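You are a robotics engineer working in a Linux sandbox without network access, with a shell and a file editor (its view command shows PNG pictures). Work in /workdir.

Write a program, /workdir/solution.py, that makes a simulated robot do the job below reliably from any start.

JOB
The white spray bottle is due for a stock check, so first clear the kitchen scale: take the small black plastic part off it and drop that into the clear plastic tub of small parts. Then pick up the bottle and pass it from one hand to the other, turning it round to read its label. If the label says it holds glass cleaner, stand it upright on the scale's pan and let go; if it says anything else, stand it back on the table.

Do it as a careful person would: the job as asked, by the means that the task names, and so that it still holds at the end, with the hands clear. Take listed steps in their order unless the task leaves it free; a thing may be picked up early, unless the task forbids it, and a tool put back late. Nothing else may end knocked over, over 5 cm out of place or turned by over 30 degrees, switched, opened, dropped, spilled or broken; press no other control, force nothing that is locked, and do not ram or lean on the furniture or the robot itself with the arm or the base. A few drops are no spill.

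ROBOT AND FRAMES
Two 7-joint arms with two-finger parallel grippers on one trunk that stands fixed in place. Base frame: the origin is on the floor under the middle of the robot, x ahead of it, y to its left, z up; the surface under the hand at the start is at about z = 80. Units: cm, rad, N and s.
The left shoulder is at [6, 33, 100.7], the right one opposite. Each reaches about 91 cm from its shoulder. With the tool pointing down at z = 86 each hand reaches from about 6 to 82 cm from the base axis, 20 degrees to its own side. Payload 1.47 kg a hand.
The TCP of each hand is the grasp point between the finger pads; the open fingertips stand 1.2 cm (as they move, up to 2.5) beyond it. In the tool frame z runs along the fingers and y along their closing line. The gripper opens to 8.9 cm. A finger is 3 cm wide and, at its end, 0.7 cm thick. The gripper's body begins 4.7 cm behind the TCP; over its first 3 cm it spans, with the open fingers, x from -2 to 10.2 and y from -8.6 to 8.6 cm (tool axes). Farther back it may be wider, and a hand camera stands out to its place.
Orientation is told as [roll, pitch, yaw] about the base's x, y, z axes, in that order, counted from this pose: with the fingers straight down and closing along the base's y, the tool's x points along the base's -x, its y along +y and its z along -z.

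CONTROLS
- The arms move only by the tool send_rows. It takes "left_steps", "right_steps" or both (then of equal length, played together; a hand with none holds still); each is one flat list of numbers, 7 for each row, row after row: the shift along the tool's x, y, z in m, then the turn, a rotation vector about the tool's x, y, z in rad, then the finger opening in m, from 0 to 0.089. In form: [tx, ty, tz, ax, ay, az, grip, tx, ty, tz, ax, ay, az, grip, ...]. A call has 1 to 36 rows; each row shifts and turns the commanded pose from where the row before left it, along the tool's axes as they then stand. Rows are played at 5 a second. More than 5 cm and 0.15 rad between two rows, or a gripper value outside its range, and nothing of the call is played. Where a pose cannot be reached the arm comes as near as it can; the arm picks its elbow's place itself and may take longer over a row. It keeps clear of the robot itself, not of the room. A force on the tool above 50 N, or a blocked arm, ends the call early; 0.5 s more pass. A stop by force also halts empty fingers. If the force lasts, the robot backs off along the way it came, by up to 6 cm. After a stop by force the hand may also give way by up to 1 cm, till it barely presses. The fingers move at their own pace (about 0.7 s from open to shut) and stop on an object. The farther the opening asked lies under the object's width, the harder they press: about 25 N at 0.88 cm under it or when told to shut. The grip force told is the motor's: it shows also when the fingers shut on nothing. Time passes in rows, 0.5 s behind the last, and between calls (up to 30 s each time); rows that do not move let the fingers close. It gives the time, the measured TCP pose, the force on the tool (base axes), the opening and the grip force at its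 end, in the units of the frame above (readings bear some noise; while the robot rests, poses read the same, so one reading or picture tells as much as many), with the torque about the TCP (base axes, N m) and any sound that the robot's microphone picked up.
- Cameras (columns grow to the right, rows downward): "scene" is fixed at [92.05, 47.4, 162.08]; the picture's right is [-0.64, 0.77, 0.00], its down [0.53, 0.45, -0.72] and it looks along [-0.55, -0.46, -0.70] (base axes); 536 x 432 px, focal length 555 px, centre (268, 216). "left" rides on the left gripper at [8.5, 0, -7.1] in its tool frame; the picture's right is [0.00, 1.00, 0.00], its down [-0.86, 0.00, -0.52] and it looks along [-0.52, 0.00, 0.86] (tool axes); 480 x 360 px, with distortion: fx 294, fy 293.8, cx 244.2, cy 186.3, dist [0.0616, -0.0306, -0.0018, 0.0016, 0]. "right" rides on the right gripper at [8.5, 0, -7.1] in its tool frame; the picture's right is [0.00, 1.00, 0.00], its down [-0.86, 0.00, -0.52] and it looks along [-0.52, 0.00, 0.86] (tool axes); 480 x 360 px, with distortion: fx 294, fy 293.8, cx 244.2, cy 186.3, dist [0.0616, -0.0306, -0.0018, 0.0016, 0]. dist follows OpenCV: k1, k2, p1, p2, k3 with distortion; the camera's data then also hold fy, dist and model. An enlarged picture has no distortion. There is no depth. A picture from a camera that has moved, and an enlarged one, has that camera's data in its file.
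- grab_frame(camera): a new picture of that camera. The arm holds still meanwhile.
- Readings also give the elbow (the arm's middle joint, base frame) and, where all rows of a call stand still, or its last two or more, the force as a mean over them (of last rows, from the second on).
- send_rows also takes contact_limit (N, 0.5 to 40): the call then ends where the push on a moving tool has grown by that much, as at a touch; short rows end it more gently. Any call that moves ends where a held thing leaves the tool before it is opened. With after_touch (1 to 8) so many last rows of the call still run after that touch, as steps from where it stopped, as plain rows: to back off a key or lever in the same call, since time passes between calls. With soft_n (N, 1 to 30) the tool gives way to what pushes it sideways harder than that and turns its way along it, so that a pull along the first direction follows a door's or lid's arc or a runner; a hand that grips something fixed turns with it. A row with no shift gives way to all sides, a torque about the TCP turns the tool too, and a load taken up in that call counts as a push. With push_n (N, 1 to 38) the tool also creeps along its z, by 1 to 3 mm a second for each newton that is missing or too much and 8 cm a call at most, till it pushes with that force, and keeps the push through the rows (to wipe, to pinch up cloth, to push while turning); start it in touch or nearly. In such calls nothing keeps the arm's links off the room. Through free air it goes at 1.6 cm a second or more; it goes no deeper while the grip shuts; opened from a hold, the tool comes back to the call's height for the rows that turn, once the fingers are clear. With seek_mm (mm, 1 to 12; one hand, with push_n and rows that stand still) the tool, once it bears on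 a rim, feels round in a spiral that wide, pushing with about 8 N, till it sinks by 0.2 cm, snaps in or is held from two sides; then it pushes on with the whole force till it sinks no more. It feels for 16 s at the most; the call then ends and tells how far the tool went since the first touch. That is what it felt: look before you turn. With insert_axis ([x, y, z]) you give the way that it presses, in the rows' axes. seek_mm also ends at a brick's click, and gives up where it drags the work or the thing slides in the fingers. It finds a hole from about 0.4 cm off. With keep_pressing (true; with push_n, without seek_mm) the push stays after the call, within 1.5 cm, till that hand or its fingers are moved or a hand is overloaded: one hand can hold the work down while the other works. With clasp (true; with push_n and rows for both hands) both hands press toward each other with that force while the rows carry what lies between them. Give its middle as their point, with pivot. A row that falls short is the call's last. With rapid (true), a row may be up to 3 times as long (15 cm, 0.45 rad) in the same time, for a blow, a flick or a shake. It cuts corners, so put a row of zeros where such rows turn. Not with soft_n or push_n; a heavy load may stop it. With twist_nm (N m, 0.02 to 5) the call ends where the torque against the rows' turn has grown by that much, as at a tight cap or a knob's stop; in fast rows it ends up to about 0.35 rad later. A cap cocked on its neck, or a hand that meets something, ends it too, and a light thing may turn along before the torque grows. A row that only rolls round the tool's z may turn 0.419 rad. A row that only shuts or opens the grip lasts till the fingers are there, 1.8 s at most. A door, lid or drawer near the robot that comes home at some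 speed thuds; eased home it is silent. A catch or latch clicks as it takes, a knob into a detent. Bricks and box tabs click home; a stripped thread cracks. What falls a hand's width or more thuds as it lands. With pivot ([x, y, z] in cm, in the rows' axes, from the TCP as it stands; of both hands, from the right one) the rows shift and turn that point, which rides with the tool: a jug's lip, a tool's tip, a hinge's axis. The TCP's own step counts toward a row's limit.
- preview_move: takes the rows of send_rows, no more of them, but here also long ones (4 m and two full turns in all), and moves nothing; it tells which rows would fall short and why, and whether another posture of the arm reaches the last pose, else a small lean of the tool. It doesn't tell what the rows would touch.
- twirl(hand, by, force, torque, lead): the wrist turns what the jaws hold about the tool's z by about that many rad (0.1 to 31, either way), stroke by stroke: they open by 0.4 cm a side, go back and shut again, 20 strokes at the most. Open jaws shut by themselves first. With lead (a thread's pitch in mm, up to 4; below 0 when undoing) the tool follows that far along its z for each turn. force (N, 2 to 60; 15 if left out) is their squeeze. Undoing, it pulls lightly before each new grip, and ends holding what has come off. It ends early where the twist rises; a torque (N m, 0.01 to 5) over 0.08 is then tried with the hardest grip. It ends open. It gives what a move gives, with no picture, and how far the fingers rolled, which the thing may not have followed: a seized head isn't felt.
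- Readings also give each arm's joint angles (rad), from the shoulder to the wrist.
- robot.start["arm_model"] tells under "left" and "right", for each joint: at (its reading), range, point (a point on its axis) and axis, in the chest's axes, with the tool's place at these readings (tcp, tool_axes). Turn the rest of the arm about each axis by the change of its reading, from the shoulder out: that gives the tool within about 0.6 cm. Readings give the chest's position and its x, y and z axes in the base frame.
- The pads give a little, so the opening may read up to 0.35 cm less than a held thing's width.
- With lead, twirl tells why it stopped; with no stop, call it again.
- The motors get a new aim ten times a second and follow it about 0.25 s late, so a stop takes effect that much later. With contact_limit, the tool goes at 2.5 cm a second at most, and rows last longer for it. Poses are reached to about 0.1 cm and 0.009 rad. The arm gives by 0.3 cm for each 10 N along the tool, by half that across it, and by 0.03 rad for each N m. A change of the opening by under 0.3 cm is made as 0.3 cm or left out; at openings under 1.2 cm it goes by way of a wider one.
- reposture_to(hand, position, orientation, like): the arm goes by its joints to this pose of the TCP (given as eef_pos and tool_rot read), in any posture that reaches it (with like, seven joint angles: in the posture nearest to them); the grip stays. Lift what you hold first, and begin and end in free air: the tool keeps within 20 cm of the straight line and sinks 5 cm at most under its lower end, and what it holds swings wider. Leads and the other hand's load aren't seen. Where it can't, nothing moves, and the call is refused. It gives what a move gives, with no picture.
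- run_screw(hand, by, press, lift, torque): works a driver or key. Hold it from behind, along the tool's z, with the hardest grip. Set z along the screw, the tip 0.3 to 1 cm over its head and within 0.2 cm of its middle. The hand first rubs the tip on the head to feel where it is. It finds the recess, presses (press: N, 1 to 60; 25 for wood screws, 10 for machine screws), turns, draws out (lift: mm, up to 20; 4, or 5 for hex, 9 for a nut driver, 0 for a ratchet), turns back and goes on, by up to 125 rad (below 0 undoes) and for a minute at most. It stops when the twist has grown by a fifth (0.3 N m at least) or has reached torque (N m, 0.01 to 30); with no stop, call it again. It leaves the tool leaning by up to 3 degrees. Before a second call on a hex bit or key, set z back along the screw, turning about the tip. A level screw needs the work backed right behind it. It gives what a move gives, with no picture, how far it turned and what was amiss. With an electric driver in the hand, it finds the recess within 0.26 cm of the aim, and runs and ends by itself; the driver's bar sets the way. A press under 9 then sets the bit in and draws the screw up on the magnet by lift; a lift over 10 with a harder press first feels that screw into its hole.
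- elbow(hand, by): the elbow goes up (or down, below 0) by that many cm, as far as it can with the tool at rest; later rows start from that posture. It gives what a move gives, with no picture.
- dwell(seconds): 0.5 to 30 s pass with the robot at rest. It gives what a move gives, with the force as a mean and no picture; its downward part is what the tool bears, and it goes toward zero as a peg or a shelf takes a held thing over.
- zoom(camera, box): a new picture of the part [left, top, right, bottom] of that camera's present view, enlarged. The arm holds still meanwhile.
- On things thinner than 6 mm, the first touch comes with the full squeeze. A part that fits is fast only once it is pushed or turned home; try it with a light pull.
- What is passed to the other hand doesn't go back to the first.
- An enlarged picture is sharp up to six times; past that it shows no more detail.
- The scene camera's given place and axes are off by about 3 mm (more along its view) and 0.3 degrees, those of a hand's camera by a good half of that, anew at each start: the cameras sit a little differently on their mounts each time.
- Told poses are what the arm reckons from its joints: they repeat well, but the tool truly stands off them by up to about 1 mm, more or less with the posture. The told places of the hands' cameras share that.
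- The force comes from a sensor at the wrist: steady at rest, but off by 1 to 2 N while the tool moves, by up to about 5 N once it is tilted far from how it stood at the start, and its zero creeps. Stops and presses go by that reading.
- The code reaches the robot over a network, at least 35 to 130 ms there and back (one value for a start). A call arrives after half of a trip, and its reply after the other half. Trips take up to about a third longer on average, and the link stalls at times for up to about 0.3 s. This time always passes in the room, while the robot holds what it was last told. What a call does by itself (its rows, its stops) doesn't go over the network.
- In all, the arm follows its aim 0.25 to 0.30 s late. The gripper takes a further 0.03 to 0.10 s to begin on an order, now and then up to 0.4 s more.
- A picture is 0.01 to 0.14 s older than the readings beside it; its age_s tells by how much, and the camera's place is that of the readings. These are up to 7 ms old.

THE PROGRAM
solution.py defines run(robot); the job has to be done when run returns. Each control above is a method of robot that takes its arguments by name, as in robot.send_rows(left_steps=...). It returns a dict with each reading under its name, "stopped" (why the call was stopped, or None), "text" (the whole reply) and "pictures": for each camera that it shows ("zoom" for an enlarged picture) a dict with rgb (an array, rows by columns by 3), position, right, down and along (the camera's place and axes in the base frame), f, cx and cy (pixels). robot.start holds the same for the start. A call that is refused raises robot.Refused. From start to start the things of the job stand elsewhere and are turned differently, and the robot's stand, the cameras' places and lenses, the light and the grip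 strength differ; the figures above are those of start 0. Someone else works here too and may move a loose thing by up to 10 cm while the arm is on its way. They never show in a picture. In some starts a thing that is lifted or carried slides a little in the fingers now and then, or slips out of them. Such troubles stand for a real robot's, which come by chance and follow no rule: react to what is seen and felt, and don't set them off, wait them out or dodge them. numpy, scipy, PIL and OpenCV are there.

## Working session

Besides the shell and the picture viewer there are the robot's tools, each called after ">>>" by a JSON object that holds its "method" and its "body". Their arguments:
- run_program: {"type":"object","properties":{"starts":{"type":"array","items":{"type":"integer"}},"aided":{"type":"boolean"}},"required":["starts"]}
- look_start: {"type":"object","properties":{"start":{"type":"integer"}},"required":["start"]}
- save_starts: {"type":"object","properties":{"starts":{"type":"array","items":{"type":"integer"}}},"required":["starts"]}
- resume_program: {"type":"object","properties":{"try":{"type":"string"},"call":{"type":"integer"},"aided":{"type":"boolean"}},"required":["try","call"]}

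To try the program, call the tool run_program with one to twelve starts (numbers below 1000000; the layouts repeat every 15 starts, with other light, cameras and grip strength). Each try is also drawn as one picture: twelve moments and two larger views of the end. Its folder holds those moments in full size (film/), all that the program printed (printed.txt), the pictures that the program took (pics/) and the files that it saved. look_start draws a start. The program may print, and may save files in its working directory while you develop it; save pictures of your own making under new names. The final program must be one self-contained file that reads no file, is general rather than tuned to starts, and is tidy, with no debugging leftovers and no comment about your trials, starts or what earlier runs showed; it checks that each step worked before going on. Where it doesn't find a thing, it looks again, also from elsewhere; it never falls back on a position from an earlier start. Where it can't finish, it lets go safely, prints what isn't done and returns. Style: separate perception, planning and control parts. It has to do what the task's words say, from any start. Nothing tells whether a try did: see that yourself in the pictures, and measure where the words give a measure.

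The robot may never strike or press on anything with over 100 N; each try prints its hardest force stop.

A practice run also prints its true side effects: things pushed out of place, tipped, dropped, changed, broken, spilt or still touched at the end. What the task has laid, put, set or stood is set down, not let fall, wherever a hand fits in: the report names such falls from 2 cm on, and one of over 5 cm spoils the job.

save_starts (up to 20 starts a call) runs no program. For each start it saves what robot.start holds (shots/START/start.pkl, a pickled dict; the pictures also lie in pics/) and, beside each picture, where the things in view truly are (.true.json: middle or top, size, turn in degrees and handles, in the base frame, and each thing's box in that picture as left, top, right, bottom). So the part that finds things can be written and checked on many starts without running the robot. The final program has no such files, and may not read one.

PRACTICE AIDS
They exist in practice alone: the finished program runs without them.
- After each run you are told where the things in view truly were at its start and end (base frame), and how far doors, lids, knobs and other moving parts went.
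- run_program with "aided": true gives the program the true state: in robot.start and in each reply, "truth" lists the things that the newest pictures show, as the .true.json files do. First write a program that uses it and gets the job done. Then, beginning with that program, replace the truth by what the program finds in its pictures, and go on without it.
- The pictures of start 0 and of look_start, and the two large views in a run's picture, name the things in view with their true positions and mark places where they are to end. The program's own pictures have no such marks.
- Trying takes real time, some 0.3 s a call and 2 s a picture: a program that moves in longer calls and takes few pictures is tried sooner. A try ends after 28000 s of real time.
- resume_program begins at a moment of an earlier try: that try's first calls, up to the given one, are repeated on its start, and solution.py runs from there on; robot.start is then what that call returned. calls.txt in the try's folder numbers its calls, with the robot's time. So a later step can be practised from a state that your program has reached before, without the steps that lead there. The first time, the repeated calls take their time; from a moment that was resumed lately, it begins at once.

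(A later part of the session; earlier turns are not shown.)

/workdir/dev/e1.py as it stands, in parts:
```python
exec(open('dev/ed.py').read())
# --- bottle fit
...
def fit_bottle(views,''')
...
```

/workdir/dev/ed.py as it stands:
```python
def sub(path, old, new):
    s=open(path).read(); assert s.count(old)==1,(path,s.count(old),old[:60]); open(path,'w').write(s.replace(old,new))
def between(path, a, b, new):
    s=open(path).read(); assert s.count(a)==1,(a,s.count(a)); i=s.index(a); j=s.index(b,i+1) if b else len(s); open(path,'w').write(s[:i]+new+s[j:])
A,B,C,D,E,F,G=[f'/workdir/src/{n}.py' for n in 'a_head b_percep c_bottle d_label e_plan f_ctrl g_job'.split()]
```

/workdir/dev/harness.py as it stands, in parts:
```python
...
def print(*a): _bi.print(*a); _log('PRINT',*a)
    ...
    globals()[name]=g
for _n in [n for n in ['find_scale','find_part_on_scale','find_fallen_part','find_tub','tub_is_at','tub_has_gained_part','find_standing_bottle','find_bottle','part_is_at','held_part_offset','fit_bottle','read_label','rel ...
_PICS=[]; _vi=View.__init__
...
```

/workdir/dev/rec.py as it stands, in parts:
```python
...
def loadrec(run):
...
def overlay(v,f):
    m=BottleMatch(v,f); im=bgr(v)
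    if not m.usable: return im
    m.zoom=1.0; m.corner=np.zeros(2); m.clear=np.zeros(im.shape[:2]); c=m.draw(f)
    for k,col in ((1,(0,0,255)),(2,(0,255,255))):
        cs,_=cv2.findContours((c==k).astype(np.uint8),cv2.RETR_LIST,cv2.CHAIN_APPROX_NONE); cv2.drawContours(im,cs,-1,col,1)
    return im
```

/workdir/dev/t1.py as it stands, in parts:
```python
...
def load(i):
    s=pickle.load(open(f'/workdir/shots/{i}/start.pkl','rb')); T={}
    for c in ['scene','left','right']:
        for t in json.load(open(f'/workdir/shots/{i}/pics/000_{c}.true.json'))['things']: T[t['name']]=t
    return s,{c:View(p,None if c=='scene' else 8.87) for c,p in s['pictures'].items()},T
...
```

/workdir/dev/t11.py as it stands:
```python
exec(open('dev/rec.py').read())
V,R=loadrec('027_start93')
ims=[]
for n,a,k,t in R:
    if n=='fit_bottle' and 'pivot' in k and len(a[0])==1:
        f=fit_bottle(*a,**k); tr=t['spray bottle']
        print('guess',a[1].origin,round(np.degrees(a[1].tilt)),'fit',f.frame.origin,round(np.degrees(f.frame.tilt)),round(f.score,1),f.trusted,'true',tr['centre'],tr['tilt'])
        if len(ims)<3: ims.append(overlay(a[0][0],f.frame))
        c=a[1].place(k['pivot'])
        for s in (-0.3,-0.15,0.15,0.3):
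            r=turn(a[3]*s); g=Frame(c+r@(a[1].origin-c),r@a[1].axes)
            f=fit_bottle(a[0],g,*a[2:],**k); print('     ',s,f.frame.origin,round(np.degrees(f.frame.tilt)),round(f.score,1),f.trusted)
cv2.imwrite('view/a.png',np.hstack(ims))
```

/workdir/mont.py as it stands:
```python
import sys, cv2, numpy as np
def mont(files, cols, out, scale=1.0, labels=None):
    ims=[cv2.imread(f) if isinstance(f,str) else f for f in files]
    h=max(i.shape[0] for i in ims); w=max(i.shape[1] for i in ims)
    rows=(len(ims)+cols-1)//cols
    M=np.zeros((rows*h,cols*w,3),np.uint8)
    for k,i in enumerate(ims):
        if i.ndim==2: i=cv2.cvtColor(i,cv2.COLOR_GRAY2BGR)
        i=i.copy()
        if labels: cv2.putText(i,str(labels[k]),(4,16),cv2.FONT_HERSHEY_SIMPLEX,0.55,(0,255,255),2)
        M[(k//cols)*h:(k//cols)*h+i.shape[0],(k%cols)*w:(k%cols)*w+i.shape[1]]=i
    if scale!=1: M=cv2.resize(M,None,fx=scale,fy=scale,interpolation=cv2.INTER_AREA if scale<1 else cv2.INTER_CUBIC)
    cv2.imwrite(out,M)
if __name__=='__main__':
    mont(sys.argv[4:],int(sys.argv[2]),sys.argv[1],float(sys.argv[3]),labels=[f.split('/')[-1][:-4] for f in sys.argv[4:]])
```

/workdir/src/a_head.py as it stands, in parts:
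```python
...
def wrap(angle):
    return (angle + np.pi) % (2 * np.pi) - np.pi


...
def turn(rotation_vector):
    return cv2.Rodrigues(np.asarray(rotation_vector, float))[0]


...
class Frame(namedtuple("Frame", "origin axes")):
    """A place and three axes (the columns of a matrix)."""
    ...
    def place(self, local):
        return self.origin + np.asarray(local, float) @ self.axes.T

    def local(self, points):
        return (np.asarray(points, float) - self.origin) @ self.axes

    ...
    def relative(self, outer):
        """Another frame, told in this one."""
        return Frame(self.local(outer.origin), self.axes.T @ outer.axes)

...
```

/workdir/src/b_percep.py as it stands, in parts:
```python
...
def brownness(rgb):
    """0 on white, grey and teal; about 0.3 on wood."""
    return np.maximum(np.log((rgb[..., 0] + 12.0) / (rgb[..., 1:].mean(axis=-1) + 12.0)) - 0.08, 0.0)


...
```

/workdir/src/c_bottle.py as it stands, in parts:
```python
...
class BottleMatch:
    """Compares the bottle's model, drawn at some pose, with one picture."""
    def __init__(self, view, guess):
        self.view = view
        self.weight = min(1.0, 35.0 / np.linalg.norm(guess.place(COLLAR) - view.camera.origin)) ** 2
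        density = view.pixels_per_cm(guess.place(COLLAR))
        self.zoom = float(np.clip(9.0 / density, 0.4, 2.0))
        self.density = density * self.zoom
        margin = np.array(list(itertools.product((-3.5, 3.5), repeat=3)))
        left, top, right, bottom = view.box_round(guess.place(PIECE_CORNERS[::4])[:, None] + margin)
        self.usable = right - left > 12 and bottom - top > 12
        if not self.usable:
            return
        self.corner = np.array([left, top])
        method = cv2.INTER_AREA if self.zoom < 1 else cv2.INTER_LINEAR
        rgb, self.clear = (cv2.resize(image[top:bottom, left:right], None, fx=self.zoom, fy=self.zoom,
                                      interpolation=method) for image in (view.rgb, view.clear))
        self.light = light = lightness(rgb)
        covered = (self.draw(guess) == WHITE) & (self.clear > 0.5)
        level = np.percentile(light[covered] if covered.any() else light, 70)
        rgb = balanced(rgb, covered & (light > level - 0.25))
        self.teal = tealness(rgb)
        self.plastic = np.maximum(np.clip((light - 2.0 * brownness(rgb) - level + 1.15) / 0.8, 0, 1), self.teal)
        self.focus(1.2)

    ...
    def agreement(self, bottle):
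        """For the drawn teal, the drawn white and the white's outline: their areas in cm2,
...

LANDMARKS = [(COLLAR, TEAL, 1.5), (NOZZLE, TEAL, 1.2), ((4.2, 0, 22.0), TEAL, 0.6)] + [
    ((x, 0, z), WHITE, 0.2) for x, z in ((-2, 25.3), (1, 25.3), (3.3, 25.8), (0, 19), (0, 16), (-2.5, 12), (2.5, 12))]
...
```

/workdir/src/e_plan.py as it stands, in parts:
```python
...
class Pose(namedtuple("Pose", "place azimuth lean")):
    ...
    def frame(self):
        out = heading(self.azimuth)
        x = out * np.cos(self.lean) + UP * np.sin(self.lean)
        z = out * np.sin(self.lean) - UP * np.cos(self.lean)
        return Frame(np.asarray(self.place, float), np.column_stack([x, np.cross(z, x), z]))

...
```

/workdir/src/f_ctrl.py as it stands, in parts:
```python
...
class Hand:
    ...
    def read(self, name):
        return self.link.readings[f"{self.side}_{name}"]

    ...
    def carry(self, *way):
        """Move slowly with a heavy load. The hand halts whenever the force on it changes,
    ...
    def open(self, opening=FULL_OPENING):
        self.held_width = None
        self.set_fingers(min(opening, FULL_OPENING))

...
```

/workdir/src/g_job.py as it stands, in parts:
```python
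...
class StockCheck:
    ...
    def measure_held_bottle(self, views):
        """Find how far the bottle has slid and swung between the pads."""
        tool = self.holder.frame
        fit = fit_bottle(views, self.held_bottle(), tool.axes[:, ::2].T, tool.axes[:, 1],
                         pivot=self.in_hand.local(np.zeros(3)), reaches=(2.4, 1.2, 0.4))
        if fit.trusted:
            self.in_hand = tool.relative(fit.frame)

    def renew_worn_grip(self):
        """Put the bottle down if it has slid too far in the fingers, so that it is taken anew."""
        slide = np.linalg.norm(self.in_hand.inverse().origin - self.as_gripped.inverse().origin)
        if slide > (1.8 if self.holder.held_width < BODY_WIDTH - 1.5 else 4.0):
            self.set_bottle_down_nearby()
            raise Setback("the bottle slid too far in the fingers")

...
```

```bash
cd /workdir && cat src/b_percep.py; time python dev/t11.py
```

```text
# ======================================================================
# Perception: pictures
# ======================================================================

def blur(image, sigma):
    return cv2.GaussianBlur(image, (0, 0), sigma)


def lightness(rgb):
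    """Log of the weakest channel: high on white and grey, low on wood and black."""
    return np.log(rgb.min(axis=-1) + 12.0)


def balanced(rgb, white):
    """The picture without its colour cast; white marks pixels that set the balance."""
    samples = rgb[white & (rgb.max(axis=-1) < 250)]
    cast = np.median(samples, axis=0) + 1.0 if len(samples) > 20 else np.ones(3)
    return blur(rgb, 0.7) * np.clip(cast[1] / cast, 0.8, 1.25).astype(np.float32)


def tealness(rgb):
    """Near 1 on the bottle's blue-green plastic."""
    red, green, blue = np.moveaxis(rgb, -1, 0)
    excess = np.minimum(green, blue) - red - 0.4 * np.abs(green - blue)
    return np.clip(excess / (0.11 * (green + blue) + 6.0) - 0.2, 0.0, 1.0)


def brownness(rgb):
    """0 on white, grey and teal; about 0.3 on wood."""
    return np.maximum(np.log((rgb[..., 0] + 12.0) / (rgb[..., 1:].mean(axis=-1) + 12.0)) - 0.08, 0.0)


class View:
    """A picture with the data of its camera; for a hand's camera, also the grip's opening."""

    def __init__(self, picture, opening=None):
        self.rgb = np.asarray(picture["rgb"], np.float32)
        axes = np.column_stack([picture["right"], picture["down"], picture["along"]])
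        self.camera = Frame(np.asarray(picture["position"], float), axes)
        self.focal = np.array([picture["f"], picture.get("fy", picture["f"])], float)
        self.centre = np.array([picture["cx"], picture["cy"]], float) - 0.5
        self.distortion = picture.get("dist")
        self.size = np.array(self.rgb.shape[1::-1])
        self.clear = np.ones(self.rgb.shape[:2], np.float32)
        if opening is not None:
            tool = self.camera.carry(HAND_CAMERA.inverse())
            for finger in finger_corners(opening):
                outline = np.rint(self.project(tool.place(finger))).astype(np.int32)
                cv2.fillConvexPoly(self.clear, cv2.convexHull(outline), 0.0)

    def project(self, points):
        """Pixels of points; those behind or far beside the camera land far outside."""
        local = self.camera.local(points)
        depth = np.maximum(local[..., 2], 1e-3)
        x, y = np.clip(local[..., 0] / depth, -9, 9), np.clip(local[..., 1] / depth, -9, 9)
        if self.distortion is not None:
            k1, k2, p1, p2, k3 = self.distortion
            r2 = np.minimum(x * x + y * y, 1.5)
            gain = 1 + r2 * (k1 + r2 * (k2 + r2 * k3))
            x, y = (x * gain + 2 * p1 * x * y + p2 * (r2 + 2 * x * x),
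                    y * gain + 2 * p2 * x * y + p1 * (r2 + 2 * y * y))
        return np.stack([x, y], axis=-1) * self.focal + self.centre

    def sees(self, points):
        """Which points lie in the picture and not behind the hand's own fingers."""
        pixels = np.rint(self.project(points)).astype(int)
        within = np.clip(pixels, 1, self.size - 2)
        return np.all(pixels == within, axis=-1) & (self.clear[within[..., 1], within[..., 0]] > 0)

    def sample(self, image, points):
        """Values of an image of this view at a 2-D array of points."""
        pixels = self.project(points).astype(np.float32)
        return cv2.remap(image, pixels, None, cv2.INTER_LINEAR, borderMode=cv2.BORDER_REPLICATE)

    def pixels_per_cm(self, place):
        return self.focal[0] / max(self.camera.local(place)[2], 1.0)

    def box_round(self, points):
        """The part of the picture that holds these points: left, top, right, bottom."""
        pixels = self.project(points).reshape(-1, 2)
        low = np.clip(np.floor(pixels.min(axis=0)), 0, self.size)
        high = np.clip(np.ceil(pixels.max(axis=0)) + 1, 0, self.size)
        return [int(v) for v in (*low, *high)]

    def top_view(self, grid):
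        """The colours that the camera sees at a grid's points, and where it sees them."""
        shrink = self.pixels_per_cm(grid.middle) / grid.density
        rgb = blur(self.rgb, 0.45 * shrink) if shrink > 1.2 else self.rgb
        return self.sample(rgb, grid.points), self.sees(grid.points)


class Grid:
    """Evenly spaced points of a level plane; rows go along x, columns along y."""

    def __init__(self, area, z, density):
        x, y = np.meshgrid(np.arange(area[0], area[1], 1 / density),
                           np.arange(area[2], area[3], 1 / density), indexing="ij")
        self.points = np.stack([x, y, np.full_like(x, z)], axis=-1)
        self.middle = self.points.mean(axis=(0, 1))
        self.density = density

    def peaks(self, score, apart, count):
        """The best places of a score map with their scores, some way apart."""
        score = score.copy()
        found = []
        for _ in range(count):
            index = np.unravel_index(np.argmax(score), score.shape)
            found.append((self.points[index], float(score[index]), index))
            score[np.linalg.norm(self.points - self.points[index], axis=-1) < apart] = -np.inf
        return found


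def area_round(place, reach):
    return (place[0] - reach, place[0] + reach, place[1] - reach, place[1] + reach)


def circle(radius, count):
    angles = np.linspace(0, 2 * np.pi, count, endpoint=False)
    return radius * np.column_stack([np.cos(angles), np.sin(angles), np.zeros(count)])


def disc(radius):
    """A round averaging kernel; the radius is in pixels."""
    span = np.arange(-int(radius) - 1, int(radius) + 2)
    weight = np.clip(radius + 0.5 - np.hypot(*np.meshgrid(span, span)), 0, 1)
    return (weight / weight.sum()).astype(np.float32)


# ======================================================================
# Perception: the scale
# ======================================================================

def scale_outline():
    """Points round the scale's top and their outward normals, in its own frame."""
    long, wide = SCALE_HALF[0] - SCALE_CORNER, SCALE_HALF[1] - SCALE_CORNER
    anchors, normals = [], []
    for sign in (-1, 1):
        for t in np.arange(-long, long, 0.5):
            anchors.append((t, sign * wide, 0))
            normals.append((0, sign, 0))
        for t in np.arange(-wide, wide, 0.5):
            anchors.append((sign * long, t, 0))
            normals.append((sign, 0, 0))
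    for normal in circle(1.0, 24):
        anchors.append((np.copysign(long, normal[0]), np.copysign(wide, normal[1]), 0))
        normals.append(normal)
    normals = np.array(normals, float)
    return np.array(anchors) + SCALE_CORNER * normals, normals


SCALE_EDGE, SCALE_NORMALS = scale_outline()


def scale_support(view, light, scale, reach):
    """For each point of the outline, how clearly it is lighter inside than outside."""
    sides = scale.place([SCALE_EDGE - reach * SCALE_NORMALS, SCALE_EDGE + reach * SCALE_NORMALS])
    inside, outside = view.sample(light, sides)
    return np.tanh((inside - outside) / 0.35) * view.sees(sides).all(axis=0)


def scale_guesses(views, area):
    """Places and turns at which the pictures' edges fit the scale's outline."""
    grid = Grid(area, SCALE_Z, 2.0)
    slopes = np.zeros((2, *grid.points.shape[:2]), np.float32)
    for view in views:
        rgb, seen = view.top_view(grid)
        slope = np.array(np.gradient(blur(lightness(rgb), 1.0)))
        slopes += slope / (np.hypot(*slope) + 0.08) * ndimage.binary_erosion(seen, iterations=2)
    half = int(np.hypot(*SCALE_HALF) * grid.density) + 1
    yaws = np.radians(np.arange(0, 180, 5))
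    scores = []
    for yaw in yaws:
        rotation = turn(UP * yaw)
        cells = np.rint(SCALE_EDGE @ rotation.T * grid.density).astype(int)[:, :2] + half
        score = 0
        for slope, normal in zip(slopes, (SCALE_NORMALS @ rotation.T).T):
            kernel = np.zeros((2 * half + 1, 2 * half + 1), np.float32)
            np.add.at(kernel, tuple(cells.T), -normal)
            score = score + cv2.filter2D(slope, -1, kernel, borderType=cv2.BORDER_CONSTANT)
        scores.append(score)
    scores = np.array(scores)
    return [(place, yaws[np.argmax(scores[:, i, j])])
            for place, _, (i, j) in grid.peaks(scores.max(axis=0), 4.0, 3)]


def panel_detail(views, scale):
    """How much more detail shows where the tare button and the display should be than at the far end."""
    span = np.arange(-1.2, 1.3, 0.2)
    patch = np.array([(x, y, 0.0) for x in span for y in span])
    total = 0.0
    for view, spot in itertools.product(views, (BUTTON, DISPLAY)):
        ends = scale.place([sign * (patch + (*spot, 0.0)) for sign in (1, -1)])
        if view.sees(ends).all():
            dark, light = np.percentile(view.sample(lightness(view.rgb), ends), (10, 90), axis=1)
            near, far = np.minimum(light - dark, 0.8)
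            total += near - far
    return total


def find_scale(views, near=None):
    """The frame of the scale's top, x pointing away from its display; or None."""
    area = WORK_AREA if near is None else area_round(near.origin, 26.0)
    lights = [blur(lightness(view.rgb), 0.7) for view in views]

    def supports(state, reach):
        scale = Frame.level(at_height(state, SCALE_Z), state[2])
        return np.array([scale_support(v, l, scale, reach) for v, l in zip(views, lights)])

    fits = []
    for place, yaw in scale_guesses(views, area):
        state = (place[0], place[1], yaw)
        for reach in (0.8, 0.3):
            state, top = climb(lambda s: supports(s, reach).sum(), state, (0.4, 0.4, 0.03), 2)
        fits.append((top, state))
    state = max(fits, key=lambda fit: fit[0])[1]
    if np.mean(supports(state, 0.5).max(axis=0) > 0.4) < 0.6:
        return None
    ways = [Frame.level(at_height(state, SCALE_Z), state[2] + flip) for flip in (0, np.pi)]
    if near is not None:
        return max(ways, key=lambda way: np.cos(way.yaw - near.yaw))
    return max(ways, key=lambda way: panel_detail(views, way))


def pan_middle(scale):
    return scale.place((PAN_OFFSET, 0.0, 0.0))


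def on_scale(scale, points, margin=0.0):
    local = np.abs(scale.local(points))
    return (local[..., 0] < SCALE_HALF[0] + margin) & (local[..., 1] < SCALE_HALF[1] + margin)


# ======================================================================
# Perception: the black part
# ======================================================================

def black_spots(view, grid, detached=False):
    """Map of how much a spot of the part's size is darker than nearly all round it. A detached
    spot has something lighter near it in every direction, unlike the end of a long black thing."""
    rgb, seen = view.top_view(grid)
    level = np.log(rgb.max(axis=-1) + 12.0)
    inside = cv2.filter2D(level, -1, disc(0.8 * grid.density))
    smooth = np.where(seen, blur(level, 0.25 * grid.density), level.max())
    around = [np.max([ndimage.shift(smooth, reach * direction, order=0, mode="nearest")
                      for reach in ((2.0, 2.7, 3.4) if detached else (2.0,))], axis=0)
              for direction in circle(grid.density, 16)[:, :2]]
    whole = ndimage.binary_erosion(seen, iterations=int(1.3 * grid.density))
    return (np.sort(around, axis=0)[0 if detached else 3] - inside) * whole


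def centre_part(view, guess):
    """The part's exact place: its outline is fitted to the dark spot near the guess."""
    grid = Grid(area_round(guess, 3.5), guess[2], 10.0)
    level = blur(np.log(view.top_view(grid)[0].max(axis=-1) + 12.0), 1.0)
    slant = (guess - view.camera.origin)[:2] / (view.camera.origin[2] - guess[2])
    normals = circle(1.0, 32)[:, :2]
    edge = normals * PART_RADIUS + np.sign(normals @ slant)[:, None] * slant * PART_HEIGHT / 2
    corner = grid.points[0, 0, :2]

    def contrast(place):
        inner, outer = (ndimage.map_coordinates(
            level, ((place + edge + reach * normals - corner) * grid.density).T, order=1, mode="nearest")
            for reach in (-0.25, 0.25))
        return np.mean(np.tanh((outer - inner) / 0.8))

    place, _ = climb(contrast, guess[:2], (0.2, 0.2), 2)
    return at_height(place, guess[2])


def find_part_on_scale(views, scale):
    """The middle of the black part if it lies on the scale, else None."""
    grid = Grid(area_round(scale.origin, 16.0), SCALE_Z + PART_HEIGHT / 2, 5.0)
    maps = np.array([black_spots(view, grid) for view in views])
    local = scale.local(grid.points)[..., :2]
    allowed = on_scale(scale, grid.points) & (np.linalg.norm(local - BUTTON, axis=-1) > 1.9)
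    place, score, index = grid.peaks(np.clip(maps, 0, 1.5).sum(axis=0) * allowed, 3.0, 1)[0]
    if score < 0.55:
        return None
    return centre_part(views[int(np.argmax(maps[:, index[0], index[1]]))], place)


def find_fallen_part(views, earlier_views, near, reach):
    """A black spot of the part's size on the table, at a place that earlier pictures show without one."""
    grid = Grid(area_round(near, reach), TABLE_Z + PART_HEIGHT / 2 + 0.2, 5.0)
    span = int(2 * PART_RADIUS * grid.density)
    known = ndimage.minimum_filter(np.any([earlier.sees(grid.points) for earlier in earlier_views], axis=0), span)
    before = np.max([black_spots(earlier, grid) for earlier in earlier_views], axis=0)
    before = ndimage.maximum_filter(np.maximum(before, 0), span)
    gains = np.array([np.maximum(black_spots(view, grid, detached=True) - before, 0) * known for view in views])
    place, score, (i, j) = grid.peaks(gains.sum(axis=0), 3.0, 1)[0]
    return centre_part(views[int(np.argmax(gains[:, i, j]))], place) if score > 0.3 else None


def find_clutter(view, part):
    """Points of the table round the part at which something other than its wood shows."""
    grid = Grid(area_round(part, 5.0), TABLE_Z + 1.2, 3.0)
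    rgb, seen = view.top_view(grid)
    brown = brownness(rgb)
    apart = np.linalg.norm((grid.points - part)[..., :2], axis=-1) > PART_RADIUS + 0.6
    return grid.points[seen & apart & (brown < 0.4 * np.percentile(brown, 75))]


def looks_black(view, points):
    """Which points look no lighter than the black fingers in a hand's picture."""
    level = blur(np.log(view.rgb.max(axis=-1) + 12.0), 1.0)
    return view.sample(level, points) < np.percentile(level[view.clear == 0], 30) + 0.1


def part_is_at(view, part):
    return looks_black(view, part + np.array([circle(0.3, 12), circle(0.7, 12)])).mean() > 0.55


def held_part_offset(view):
    """How far from the pads' middle toward the camera the held part sits, told by its edge."""
    tool = view.camera.carry(HAND_CAMERA.inverse())
    offsets = np.arange(-1.0, 4.6, 0.1)
    line = tool.place([[(x, y, fingertip_reach(2 * PART_RADIUS)) for y in (-0.3, 0.0, 0.3)] for x in offsets])
    stretches, count = ndimage.label(ndimage.median_filter(looks_black(view, line).mean(axis=1), 7) > 0.5)
    if count == 0:
        return 0.0
    longest = np.argmax(np.bincount(stretches)[1:]) + 1
    return float(np.clip(offsets[stretches == longest].max() - PART_RADIUS - 0.15, -1.0, 2.5))


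# ======================================================================
# Perception: the tub
# ======================================================================

def rim_scores(view, grid):
    """Map of how well a thin light ring of the tub's size lies round each point."""
    rgb, seen = view.top_view(grid)
    light = blur(lightness(rgb), 0.08 * grid.density)
    light[~seen] = np.nan
    pad = int((TUB_RADIUS + 1) * grid.density)
    padded = np.pad(light, pad, constant_values=np.nan)

    def shifted(offset):
        i, j = np.rint(offset[:2] * grid.density).astype(int) + pad
        return padded[i:i + light.shape[0], j:j + light.shape[1]]

    directions = circle(1.0, 48)
    total, count = np.zeros_like(light), np.zeros_like(light)
    for direction in directions:
        inner, on, outer = (shifted(direction * (TUB_RADIUS + d)) for d in (-0.45, 0.0, 0.45))
        ridge = np.minimum(on - outer, 2 * (on - inner) + 0.05)
        total += np.nan_to_num(np.clip(ridge / 0.2, 0, 1))
        count += np.isfinite(ridge)
    return total / np.maximum(count, 0.85 * len(directions))


def find_tub(views, near=None):
    """The middle of the tub's rim, or None."""
    grid = Grid(WORK_AREA, TUB_Z, 6.0) if near is None else Grid(area_round(near, 17.0), TUB_Z, 8.0)
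    maps = np.array([rim_scores(view, grid) for view in views])
    slack = int(0.9 * grid.density) | 1
    agreed = sum(ndimage.maximum_filter(m, slack) for m in maps) + 0.3 * maps.sum(axis=0)
    place, _, (i, j) = grid.peaks(agreed, 3.0, 1)[0]
    best = max(ndimage.maximum_filter(m, slack)[i, j] for m in maps)
    return place if best > 0.45 else None


def tub_is_at(view, tub):
    """Whether the stretch of rim that the fingers leave in sight lies where expected."""
    light = blur(lightness(view.rgb), 1.0)
    rim_and_beyond = np.array([circle(TUB_RADIUS, 72), circle(TUB_RADIUS + 0.55, 72)])
    for shift in np.vstack([np.zeros(3), circle(0.3, 8)]):
        rings = tub + shift + rim_and_beyond
        rim, beyond = view.sample(light, rings)
        seen = view.sees(rings).all(axis=0)
        if np.sum((rim - beyond > 0.12) & seen) > 0.65 * max(seen.sum(), 12):
            return True
    return False


def tub_floor_shades(view, tub):
    """A grid on the tub's floor, and how much lighter than the bare floor it is at each point."""
    grid = Grid(area_round(np.zeros(2), TUB_RADIUS), TABLE_Z + 0.7, 16.0)
    within = np.linalg.norm(grid.points[..., :2], axis=-1) < TUB_FLOOR_RADIUS - 0.3
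    grid.points[..., :2] += tub[:2]
    grid.middle[:2] += tub[:2]
    rgb, seen = view.top_view(grid)
    level = blur(np.log(rgb.max(axis=-1) + 12.0), 0.7)
    floor = seen & within
    return grid, (level - np.median(level[floor])) * floor if floor.any() else np.zeros_like(level)


def find_tub_contents(view, tub):
    """Rows of x, y and area for the points of the tub's floor at which something lies.
    Light points count for less, as they may be glare."""
    grid, shades = tub_floor_shades(view, tub)
    dark, light = shades < -0.2, shades > 0.3
    beside_dark = ndimage.binary_dilation(dark, iterations=4)
    glare = ndimage.binary_dilation(ndimage.binary_opening(light, np.ones((5, 5))), iterations=8)
    weight = np.where(dark | light & beside_dark & ~glare, 1.0, 0.1 * (light & ~glare))
    return np.column_stack([grid.points[weight > 0][:, :2], weight[weight > 0] / grid.density ** 2])


def tub_has_gained_part(before, tub_before, after, tub_after):
    """Whether a dark spot of the part's size has appeared on the tub's floor."""
    grid, old = tub_floor_shades(before, tub_before)
    _, new = tub_floor_shades(after, tub_after)
    gain = np.clip(-new - 0.1, 0, 0.5) - np.clip(-old - 0.1, 0, 0.5)
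    return cv2.filter2D(gain, -1, disc(grid.density)).max() > 0.12
guess [42.11 14.52 82.98] 0 fit [37.92 14.58 82.98] 9 6.7 False true [42.7, 14.4, 96.2] 10
      -0.3 [48.84 14.42 84.04] 20 8.9 False
      -0.15 [45.11 14.48 83.2 ] 10 10.5 True
      0.15 [45.08 14.48 83.06] 9 9.8 True
      0.3 [43.72 14.5  82.72] 6 9.0 True
guess [41.9  14.41 82.98] 0 fit [48.27 14.27 83.36] 15 7.1 False true [41.5, 14.5, 96.2] 10
      -0.3 [39.13 14.48 83.24] 9 14.5 True
      -0.15 [39.22 14.47 83.27] 9 14.4 True
      0.15 [39.18 14.47 83.23] 9 14.2 True
      0.3 [47.96 14.28 83.36] 14 7.0 False
guess [42.01 14.46 83.04] 0 fit [47.92 14.39 83.39] 14 7.6 False true [41.7, 14.6, 96.2] 9
      -0.3 [39.3  14.49 83.3 ] 10 14.6 True
      -0.15 [39.33 14.49 83.28] 9 14.6 True
      0.15 [39.29 14.49 83.29] 9 14.4 True
      0.3 [47.82 14.39 83.3 ] 13 7.5 False
guess [41.89 14.42 82.98] 0 fit [38.43 14.45 83.17] 8 6.7 False true [42.5, 14.3, 96.2] 10
      -0.3 [48.75 14.36 84.17] 20 8.9 False
      -0.15 [48.54 14.36 84.11] 19 8.9 False
      0.15 [37.94 14.45 83.06] 9 6.0 False
      0.3 [46.43 14.38 83.51] 14 8.5 True
guess [42.03 14.28 83.04] 0 fit [45.08 14.2  83.12] 9 11.2 True true [42.6, 14.2, 96.2] 9
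      -0.3 [48.95 14.11 84.24] 20 8.8 False
      -0.15 [49.06 14.11 84.15] 20 8.9 False
      0.15 [47.17 14.15 83.61] 15 9.1 True
      0.3 [46.89 14.16 83.51] 14 9.7 True
guess [42.   14.42 82.91] 0 fit [42.22 14.42 83.07] 0 13.0 True true [42.4, 14.5, 96.3] 0
      -0.3 [42.32 14.42 83.08] 0 12.4 True
      -0.15 [42.28 14.42 83.01] 0 12.4 True
      0.15 [42.31 14.42 83.07] 0 12.9 True
      0.3 [42.26 14.42 83.07] 0 13.4 True
real	0m7.100s
user	0m6.986s
sys	0m0.276s
```

```bash
cd /workdir && ls runs | wc -l && ls runs/*/rec.pkl | wc -l && ls runs | sed 's/_.*//' | sort | uniq -c | tail -14; df -h . | tail -1
cat > dev/t12.py <<'EOF'
exec(open('dev/rec.py').read())
import os
def swung(guess,pivot,axis,s):
    c=guess.place(pivot); r=turn(axis*s); return Frame(c+r@(guess.origin-c),r@guess.axes)
def err(f,tr):
    c=f.frame.place((0.22,0,13.5)); return np.linalg.norm(c-tr['centre']), abs(np.degrees(f.frame.tilt)-tr['tilt'])
out=[]
for run in sorted(os.listdir('runs')):
    if run[:3] not in sys.argv[1:] or not os.path.exists(f'runs/{run}/rec.pkl'): continue
    V,R=loadrec(run)
    for n,a,k,t in R:
        if n=='fit_bottle' and 'pivot' in k and 'spray bottle' in t:
            tr=t['spray bottle']; res={}
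            res['old']=fit_bottle(*a,**k)
            for s in (0,-0.15,0.15,-0.3,0.3):
                res[s]=fit_bottle(a[0],swung(a[1],k['pivot'],a[3],s),*a[2:],pivot=k['pivot'],reaches=(1.2,0.4))
            out.append((run,len(a[0]),tr['tilt'],{q:(f.score,f.trusted,*err(f,tr)) for q,f in res.items()}))
pickle.dump(out,open(f'/tmp/t12_{sys.argv[1]}.pkl','wb'))
EOF
(time python dev/t12.py 027 ) 2>&1 | tail -4 & (time python dev/t12.py 028 024 ) 2>&1 | tail -4; wait
```

```text
102
90
      2 014
      1 015
      2 016
      3 017
      3 018
      2 019
     10 020
      2 021
      2 022
      6 023
      6 025
      4 026
     12 027
      8 028
/dev/vda        252G  4.7G   77G   6% /

real	0m53.641s
user	0m52.402s
sys	0m0.894s

real	1m11.657s
user	1m9.724s
sys	0m0.857s
```

```bash
cd /workdir && cat > dev/t13.py <<'EOF'
import pickle,numpy as np,glob
out=sum((pickle.load(open(f,'rb')) for f in glob.glob('/tmp/t12_*.pkl')),[])
print(len(out))
def pick(res,keys): return max((res[k] for k in keys),key=lambda r:r[0])
S={'old':['old'],'0':[0],'3':[0,-0.15,0.15],'3b':[0,-0.3,0.3],'5':[0,-0.15,0.15,-0.3,0.3],'all':['old',0,-0.15,0.15,-0.3,0.3]}
for n,keys in S.items():
    r=np.array([pick(o[3],keys) for o in out],float)
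    print(n,'trusted',r[:,1].mean().round(3),'centre err med/90/max',np.percentile(r[:,2],[50,90,100]).round(2),'tilt',np.percentile(r[:,3],[50,90,100]).round(1),'bad',np.sum((r[:,2]>0.8)|(r[:,3]>3.5)))
for o in out:
    r=pick(o[3],S['5']); q=o[3]['old']
    if r[2]>0.8 or r[3]>3.5 or not r[1] or q[2]>0.8 or q[3]>3.5 or not q[1]:
        print(o[0],o[1],o[2],' | '.join(f'{k}: {v[0]:.1f} {int(v[1])} {v[2]:.1f} {v[3]:.0f}' for k,v in o[3].items()))
EOF
python dev/t13.py
```

```text
94
old trusted 0.957 centre err med/90/max [0.26 0.41 3.48] tilt [0.4 1.3 5.1] bad 4
0 trusted 0.989 centre err med/90/max [0.25 0.4  1.51] tilt [0.4 1.  9.4] bad 2
3 trusted 0.979 centre err med/90/max [0.25 0.4  1.51] tilt [0.4 0.9 9.4] bad 1
3b trusted 0.979 centre err med/90/max [0.24 0.41 1.51] tilt [0.4 0.9 9.4] bad 2
5 trusted 0.979 centre err med/90/max [0.25 0.4  1.51] tilt [0.4 0.9 9.4] bad 2
all trusted 0.989 centre err med/90/max [0.25 0.4  1.51] tilt [0.4 0.9 9.4] bad 2
028_start98 3 0 old: 29.1 1 0.7 3 | 0: 26.9 1 0.4 1 | -0.15: 27.9 1 0.4 2 | 0.15: 29.4 1 0.6 2 | -0.3: 34.5 1 1.1 0 | 0.3: 29.4 1 0.5 2
027_start93 1 10 old: 6.7 0 2.8 1 | 0: 11.2 1 0.2 1 | -0.15: 10.5 1 0.3 0 | 0.15: 9.8 1 0.2 1 | -0.3: 8.9 0 1.5 10 | 0.3: 5.8 1 4.2 10
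027_start93 1 10 old: 7.1 0 3.5 5 | 0: 14.2 1 0.3 0 | -0.15: 14.4 1 0.4 1 | 0.15: 7.2 0 3.5 5 | -0.3: 2.0 0 6.4 21 | 0.3: 7.0 0 3.4 4
027_start93 1 9 old: 7.6 0 3.3 5 | 0: 14.4 1 0.4 0 | -0.15: 14.6 1 0.4 0 | 0.15: 7.7 0 3.2 4 | -0.3: 14.6 1 0.4 1 | 0.3: 7.5 0 3.2 4
027_start93 1 10 old: 6.7 0 2.5 2 | 0: 9.4 0 1.5 9 | -0.15: 8.9 0 1.5 9 | 0.15: 6.0 0 2.7 1 | -0.3: 8.9 0 1.5 10 | 0.3: 5.9 0 2.6 2
027_start93 1 9 old: 11.2 1 0.2 0 | 0: 10.4 1 0.8 5 | -0.15: 10.4 0 0.2 1 | 0.15: 9.1 1 0.9 6 | -0.3: 10.9 0 0.2 1 | 0.3: 6.0 1 4.3 13
```

```bash
cd /workdir && cat > dev/t14.py <<'EOF'
exec(open('dev/rec.py').read())
V,R=loadrec('027_start93')
ims=[]
for n,a,k,t in R:
    if n=='fit_bottle' and 'pivot' in k and len(a[0])==1:
        f=fit_bottle(*a,pivot=k['pivot'],reaches=(1.2,0.4))
        m=BottleMatch(a[0][0],a[1])
        pl=cv2.resize(np.uint8(m.plastic*255),None,fx=360/m.plastic.shape[0],fy=360/m.plastic.shape[0])
        print(m.agreement(f.frame).round(1).tolist(),f.trusted)
        im=np.hstack([overlay(a[0][0],f.frame)[:,100:400],cv2.cvtColor(pl,cv2.COLOR_GRAY2BGR)])
        ims.append(cv2.resize(im,(560,360)))
cv2.imwrite('view/a.png',np.vstack([np.hstack(ims[:3]),np.hstack(ims[3:6])]))
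EOF
python dev/t14.py
```

```text
[[17.9, 13.1], [112.3, 98.8], [14.9, 4.0]] True
[[17.7, 12.2], [110.7, 106.1], [14.9, 7.2]] True
[[17.7, 12.3], [103.4, 99.5], [14.4, 7.2]] True
[[19.8, 11.5], [109.5, 97.4], [14.1, 3.5]] False
[[18.6, 12.8], [119.8, 107.0], [15.2, 3.4]] True
[[16.8, 12.1], [115.9, 112.0], [15.2, 7.5]] True
```

View /workdir/view/a.png

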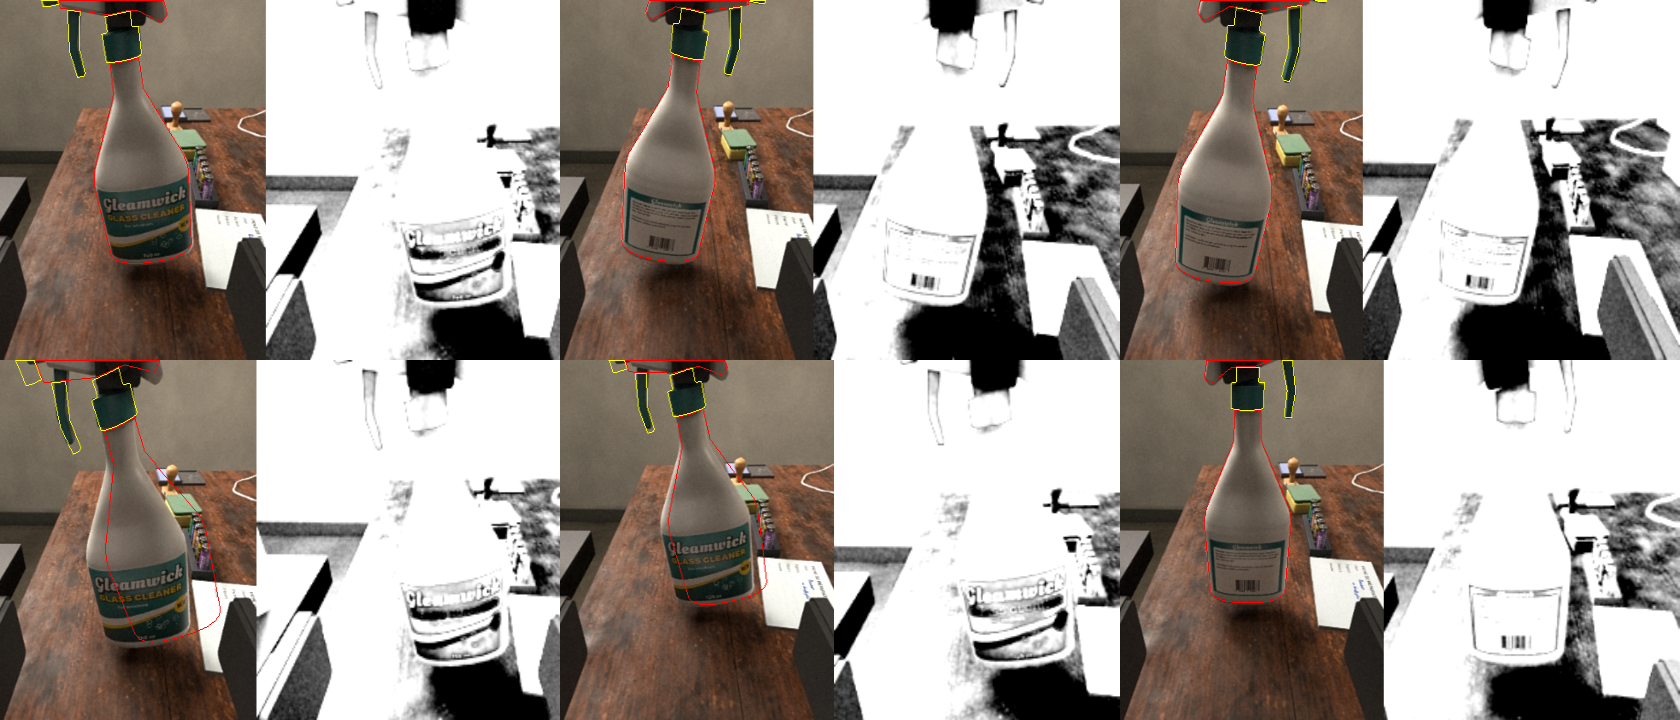

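```bash
cd /workdir && cat > dev/t15.py <<'EOF'
exec(open('dev/rec.py').read())
import os
W=float(sys.argv[1])
exec(open('src/c_bottle.py').read().replace('2.0 * brownness',f'{W} * brownness'))
def swung(guess,pivot,axis,s):
    c=guess.place(pivot); r=turn(axis*s); return Frame(c+r@(guess.origin-c),r@guess.axes)
def err(f,tr):
    c=f.place((0.22,0,13.5)); 
    return np.linalg.norm(c-tr['centre']), abs(np.degrees(f.tilt)-tr['tilt']), abs(np.degrees(wrap(f.yaw-np.radians(tr['yaw'])-np.pi)))
out=[]
for run in sorted(os.listdir('runs')):
    if run[:3] not in ('027','028','025','023') or not os.path.exists(f'runs/{run}/rec.pkl'): continue
    V,R=loadrec(run)
    for n,a,k,t in R:
        if 'spray bottle' not in t: continue
        tr=t['spray bottle']; res={}
        if n=='fit_bottle' and 'pivot' in k:
            for s in (0,-0.15,0.15):
                f=fit_bottle(a[0],swung(a[1],k['pivot'],a[3],s),*a[2:],pivot=k['pivot'],reaches=(1.2,0.4)); res[s]=(f.score,f.trusted,*err(f.frame,tr))
            out.append(('held',run,len(a[0]),tr['tilt'],res))
        elif n=='fit_bottle' and tr['tilt']<3:
            f=fit_bottle(*a,**k); out.append(('stand',run,len(a[0]),tr['tilt'],{0:(f.score,f.trusted,*err(f.frame,tr))}))
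pickle.dump(out,open(f'/tmp/t15_{W}.pkl','wb'))
EOF
cat > dev/t16.py <<'EOF'
import pickle,numpy as np,glob
for f in sorted(glob.glob('/tmp/t15_*.pkl')):
    out=pickle.load(open(f,'rb')); print(f)
    for kind,keys in (('held',[0]),('held',[0,-0.15,0.15]),('stand',[0])):
        oo=[o for o in out if o[0]==kind]
        r=np.array([max((o[4][k] for k in keys),key=lambda r:r[0]) for o in oo],float)
        bad=(r[:,2]>0.8)|(r[:,3]>3.5)|(r[:,1]==0)
        print('  ',kind,len(keys),len(r),'trusted',r[:,1].mean().round(3),'centre',np.percentile(r[:,2],[50,90,98]).round(2),'tilt',np.percentile(r[:,3],[50,90,98]).round(1),'yaw',np.percentile(r[:,4],[50,90,98]).round(1),'bad',[(o[1][4:],int(x[1]),round(x[2],1)) for o,x,b in zip(oo,r.tolist(),bad) if b])
EOF
(python dev/t15.py 2.0; python dev/t15.py 4.0) & (python dev/t15.py 3.0; python dev/t15.py 6.0); wait; python dev/t16.py
```

```text
/tmp/t15_2.0.pkl
   held 1 94 trusted 0.989 centre [0.25 0.4  0.62] tilt [0.4 1.  3. ] yaw [0.8 1.9 2.6] bad [('start93', 0, 1.5), ('start93', 1, 0.8)]
   held 3 94 trusted 0.979 centre [0.25 0.4  0.57] tilt [0.4 0.9 2.1] yaw [0.9 1.9 2.6] bad [('start93', 0, 1.5), ('start93', 0, 0.2)]
   stand 1 52 trusted 1.0 centre [0.19 0.53 0.76] tilt [0. 0. 0.] yaw [0.6 1.6 2. ] bad [('start93', 1, 0.8)]
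/tmp/t15_3.0.pkl
   held 1 94 trusted 1.0 centre [0.24 0.4  0.48] tilt [0.4 0.9 2. ] yaw [0.8 1.9 2.6] bad [('start93', 1, 0.8)]
   held 3 94 trusted 0.989 centre [0.23 0.4  0.48] tilt [0.4 0.8 1.2] yaw [0.8 1.9 2.6] bad [('start93', 0, 0.2)]
   stand 1 52 trusted 1.0 centre [0.22 0.57 0.76] tilt [0. 0. 0.] yaw [0.6 1.5 1.7] bad [('start93', 1, 0.8)]
/tmp/t15_4.0.pkl
   held 1 94 trusted 0.989 centre [0.24 0.4  0.56] tilt [0.3 0.9 3. ] yaw [0.8 1.9 2.6] bad [('start93', 0, 1.5), ('start93', 1, 0.8)]
   held 3 94 trusted 0.979 centre [0.25 0.4  0.48] tilt [0.4 0.9 1.7] yaw [0.8 1.9 2.6] bad [('start93', 0, 1.5), ('start93', 0, 0.2)]
   stand 1 52 trusted 1.0 centre [0.22 0.53 0.76] tilt [0. 0. 0.] yaw [0.5 1.5 1.6] bad [('start93', 1, 0.8)]
/tmp/t15_6.0.pkl
   held 1 94 trusted 0.989 centre [0.23 0.4  0.48] tilt [0.4 0.8 2. ] yaw [0.8 1.9 2.6] bad [('start93', 0, 1.5)]
   held 3 94 trusted 1.0 centre [0.22 0.4  0.49] tilt [0.4 0.8 1.3] yaw [0.8 1.9 2.6] bad []
   stand 1 52 trusted 1.0 centre [0.23 0.53 0.81] tilt [0. 0. 0.] yaw [0.6 1.6 2.1] bad [('start93', 1, 0.8), ('start200', 1, 0.8)]
```

```bash
cd /workdir && python - <<'EOF'
exec(open('dev/ed.py').read())
sub(C,'light - 2.0 * brownness(rgb)','light - 3.0 * brownness(rgb)')
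sub(C,'''LANDMARKS = [''','''def fit_held_bottle(views, tool, in_hand):
    """It may have slid between the pads, and swung about their closing line."""
    def fit_from(swing, reaches):
        guess = tool.carry(Frame(np.zeros(3), turn((0.0, swing, 0.0)))).carry(in_hand)
        return fit_bottle(views, guess, tool.axes[:, ::2].T, tool.axes[:, 1], in_hand.local(np.zeros(3)), reaches)

    fits = [fit_from(0.0, (2.4, 1.2, 0.4))] + [fit_from(swing, (1.2, 0.4)) for swing in (0.0, -0.15, 0.15)]
    return max(fits, key=lambda fit: fit.score)


LANDMARKS = [''')
between(G,'''        """Find how far the bottle has slid and swung between the pads."""''','''    def renew_worn_grip''','''        tool = self.holder.frame
        fit = fit_held_bottle(views, tool, self.in_hand)
        if fit.trusted:
            self.in_hand = tool.relative(fit.frame)

''')
sub('dev/harness.py',"'fit_bottle','read_label'","'fit_bottle','fit_held_bottle','read_label'")
EOF
ls dev; ls shots | wc -l; grep -l shots dev/*.py; ./build.sh harness
```

```text
a_old.py
base.py
e1.py
e2.py
e3.py
ed.py
faces.pkl
harness.py
hook_else.py
hook_held.py
hook_pdrop.py
hook_rdrop.py
hook_topple.py
kin.py
l1.py
l2.py
l3.py
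l4.py
l5.py
labels.pkl
lg.sh
meas.py
meas2.py
quiet.py
rec.py
t1.py
t10.py
t11.py
t12.py
t13.py
t14.py
t15.py
t16.py
t2.py
t3.py
t4.py
t6.py
t7.py
t8.py
t9.py
v79.py
x.py
56
dev/base.py
dev/hook_held.py
dev/meas.py
dev/meas2.py
dev/t1.py
dev/t2.py
dev/t9.py
2078 solution.py
```

```bash
cd /workdir && cat dev/base.py dev/t2.py dev/t9.py; ls shots | tr '\n' ' '
```

```text
import numpy as np, cv2, pickle, time
from scipy.spatial.transform import Rotation as Rot
R0=np.diag([-1.,1.,-1.])
def rot_of(rpy): return Rot.from_euler('xyz',rpy).as_matrix()@R0
def rpy_of(R): return Rot.from_matrix(R@R0.T).as_euler('xyz')
def unit(v):
    v=np.asarray(v,float); return v/np.linalg.norm(v)
def frame(z,x):
    z=unit(z); x=np.asarray(x,float); x=unit(x-z*(x@z)); return np.column_stack([x,np.cross(z,x),z])
CAM=np.array([8.5,0,-7.1]); CAMR=np.array([[0,1,0],[-0.857,0,-0.515],[-0.515,0,0.857]]).T
def cam_pose(eye,target,up):
    a=unit(np.subtract(target,eye)); d=-np.asarray(up,float); d=unit(d-a*(d@a)); r=np.cross(d,a)
    R=np.column_stack([r,d,a])@CAMR.T
    R=Rot.from_matrix(R).as_matrix()
    return np.asarray(eye)-R@CAM,R
class Bot:
    def __init__(s,robot):
        s.r=robot; s.last=robot.start; s.grip={'left':8.9,'right':8.9}; s.shots=[]
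    def pose(s,h): return np.array(s.last[h+'_eef_pos']),rot_of(s.last[h+'_tool_rot'])
    def rows(s,h,way,step=3.0,turn=0.13,grip=None):
        p,R=s.pose(h); out=[]
        if grip is not None: s.grip[h]=grip
        for q,Q in way:
            rv=Rot.from_matrix(R.T@Q).as_rotvec(); n=max(1,int(np.ceil(max(np.linalg.norm(q-p)/step,np.linalg.norm(rv)/turn))))
            d=(np.asarray(q)-p)/n; dR=Rot.from_rotvec(rv/n).as_matrix()
            for i in range(n):
                out.append([*(R.T@d/100),*(rv/n),s.grip[h]/100]); R=R@dR
            p=np.asarray(q,float)
        return out
    def go(s,h,way,step=3.0,turn=0.13,grip=None,**kw):
        rows=s.rows(h,way,step,turn,grip)
        for i in range(0,len(rows),36):
            s.last=s.r.send_rows(**{h+'_steps':[float(v) for r in rows[i:i+36] for v in r]},**kw)
            if s.last['stopped']: print('STOP',s.last['stopped']); break
        p,R=s.pose(h); print(h,'t',s.last['t'],'err',np.round(p-way[-1][0],2),round(np.linalg.norm(Rot.from_matrix(R.T@way[-1][1]).as_rotvec()),3),s.last[h+'_joint angles'],'F',s.last[h+'_force'],s.last[h+'_wrist_torque'],'w',s.last[h+'_grip_width'],s.last[h+'_grip_force'],list(s.last['pictures']))
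        return s.last
    def shot(s,c,tag='',box=None):
        r=s.r.grab_frame(camera=c) if box is None else s.r.zoom(camera=c,box=box)
        pic=r['pictures'][c if box is None else 'zoom']; s.shots.append(dict(tag=tag,cam=c,pic=pic,truth=r.get('truth'),read={k:v for k,v in r.items() if k not in('pictures','truth')})); return r
    def save(s): pickle.dump(s.shots,open('shots.pkl','wb'))
def thing(r,name):
    T=r['truth']
    if isinstance(T,dict):
        T=T.get('things') or [t for v in T.values() for t in (v['things'] if isinstance(v,dict) else v)]
    return [t for t in T if t['name']==name][0]
def project(pic,P):
    P=np.atleast_2d(P)-pic['position']; z=P@pic['along']; x=P@pic['right']/z; y=P@pic['down']/z
    if 'dist' in pic:
        k1,k2,p1,p2,k3=pic['dist']; r2=x*x+y*y; g=1+k1*r2+k2*r2*r2+k3*r2**3
        x,y=x*g+2*p1*x*y+p2*(r2+2*x*x),y*g+p1*(r2+2*y*y)+2*p2*x*y
    return np.column_stack([pic['f']*x+pic['cx'],pic.get('fy',pic['f'])*y+pic['cy']])
def boxof(pic,c,half):
    import itertools
    uv=project(pic,np.array([np.array(c)+np.array(s)*half for s in itertools.product([-1,1],repeat=3)]))
    h,w=pic['rgb'].shape[:2]
    return [int(max(0,uv[:,0].min())),int(max(0,uv[:,1].min())),int(min(w,uv[:,0].max())),int(min(h,uv[:,1].max()))]
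def lean(az,tilt,cam_out=True):
    d=np.array([np.cos(az),np.sin(az),0]); z=d*np.sin(tilt)+[0,0,-np.cos(tilt)]; x=d*np.cos(tilt)+[0,0,np.sin(tilt)]
    return frame(z,x if cam_out else -x)
def Rz(a): return Rot.from_rotvec([0,0,a]).as_matrix()
def wrap(a): return (a+np.pi)%(2*np.pi)-np.pi
exec(open('/workdir/dev/rec.py').read())
import json
from multiprocessing import Pool
cv2.setNumThreads(1)
def one(i):
    s=pickle.load(open(f'/workdir/shots/{i}/start.pkl','rb'))
    V={c:View(p,None if c=='scene' else 8.87) for c,p in s['pictures'].items()}
    T={}
    for f in glob.glob(f'/workdir/shots/{i}/pics/*.true.json'):
        j=json.load(open(f))
        for t in (j if isinstance(j,list) else j.get('things',[])): T[t['name']]=t
    tf=true_frame(T['spray bottle']); out=[]
    for sub in (list(V.values()),[V['scene']]):
        f=find_standing_bottle(sub)
        out.append((9,99) if f is None else (flat_distance(f.origin,tf.origin),abs(np.degrees(wrap(f.yaw-tf.yaw)))))
    return np.ravel(out)
with Pool(2) as p: r=np.array(p.map(one,range(55)))
print(np.median(r,0),r.max(0)); print([(i,x) for i,x in enumerate(r) if x[0]>1.2 or x[1]>10 or x[2]>1.5 or x[3]>14])
exec(open('dev/rec.py').read())
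st=pickle.load(open('shots/2/start.pkl','rb'))
m=ArmModel(st,'left'); print(m.limits.T, m.points)
q=np.array([0.7,0.5,-0.3,0.4,0.2,2.3,-2.7])
f=m.forward(q)[0]; p=Pose.of(f,np.pi); print(p)
start=Pose(np.array([44.56,9.07,128.92]),np.pi,0.0)
q1=m.solve(q,start.frame); print('q1',q1)
for az in (np.pi,0.0):
    goal=Pose(np.array([44.3,9.4,114.9]),az,0.0)
    j=q if q1 is None else q1
    n=int(start.steps_to(goal,4,0.25))+1
    for k in range(1,n+1):
        j2=m.solve(j,start.toward(goal,k/n).frame); print(az,k,j2)
        if j2 is None: break
        j=j2
# reach as a function of the elbow
for q4 in (0.0,0.1,0.2,0.3,0.4,0.5,0.6,0.8,1.0):
    q[3]=q4; _,pts,_=m.forward(q); print(q4,np.linalg.norm(pts[5]-pts[1]))
0 1 10 11 12 13 14 15 16 17 18 19 2 20 21 22 23 24 25 26 27 28 29 3 30 31 32 33 34 35 36 37 38 39 4 40 41 42 43 44 45 46 47 48 49 5 50 51 52 53 54 6 7 8 81 9 
```

```bash
cd /workdir && time python dev/t2.py
```

```text
[0.2  1.04 0.5  0.79] [ 0.74  5.25  9.   99.  ]
[(9, array([ 0.04,  0.25,  9.  , 99.  ])), (27, array([0.08, 0.33, 1.73, 1.17]))]
real	1m24.358s
user	2m40.641s
sys	0m2.617s
```

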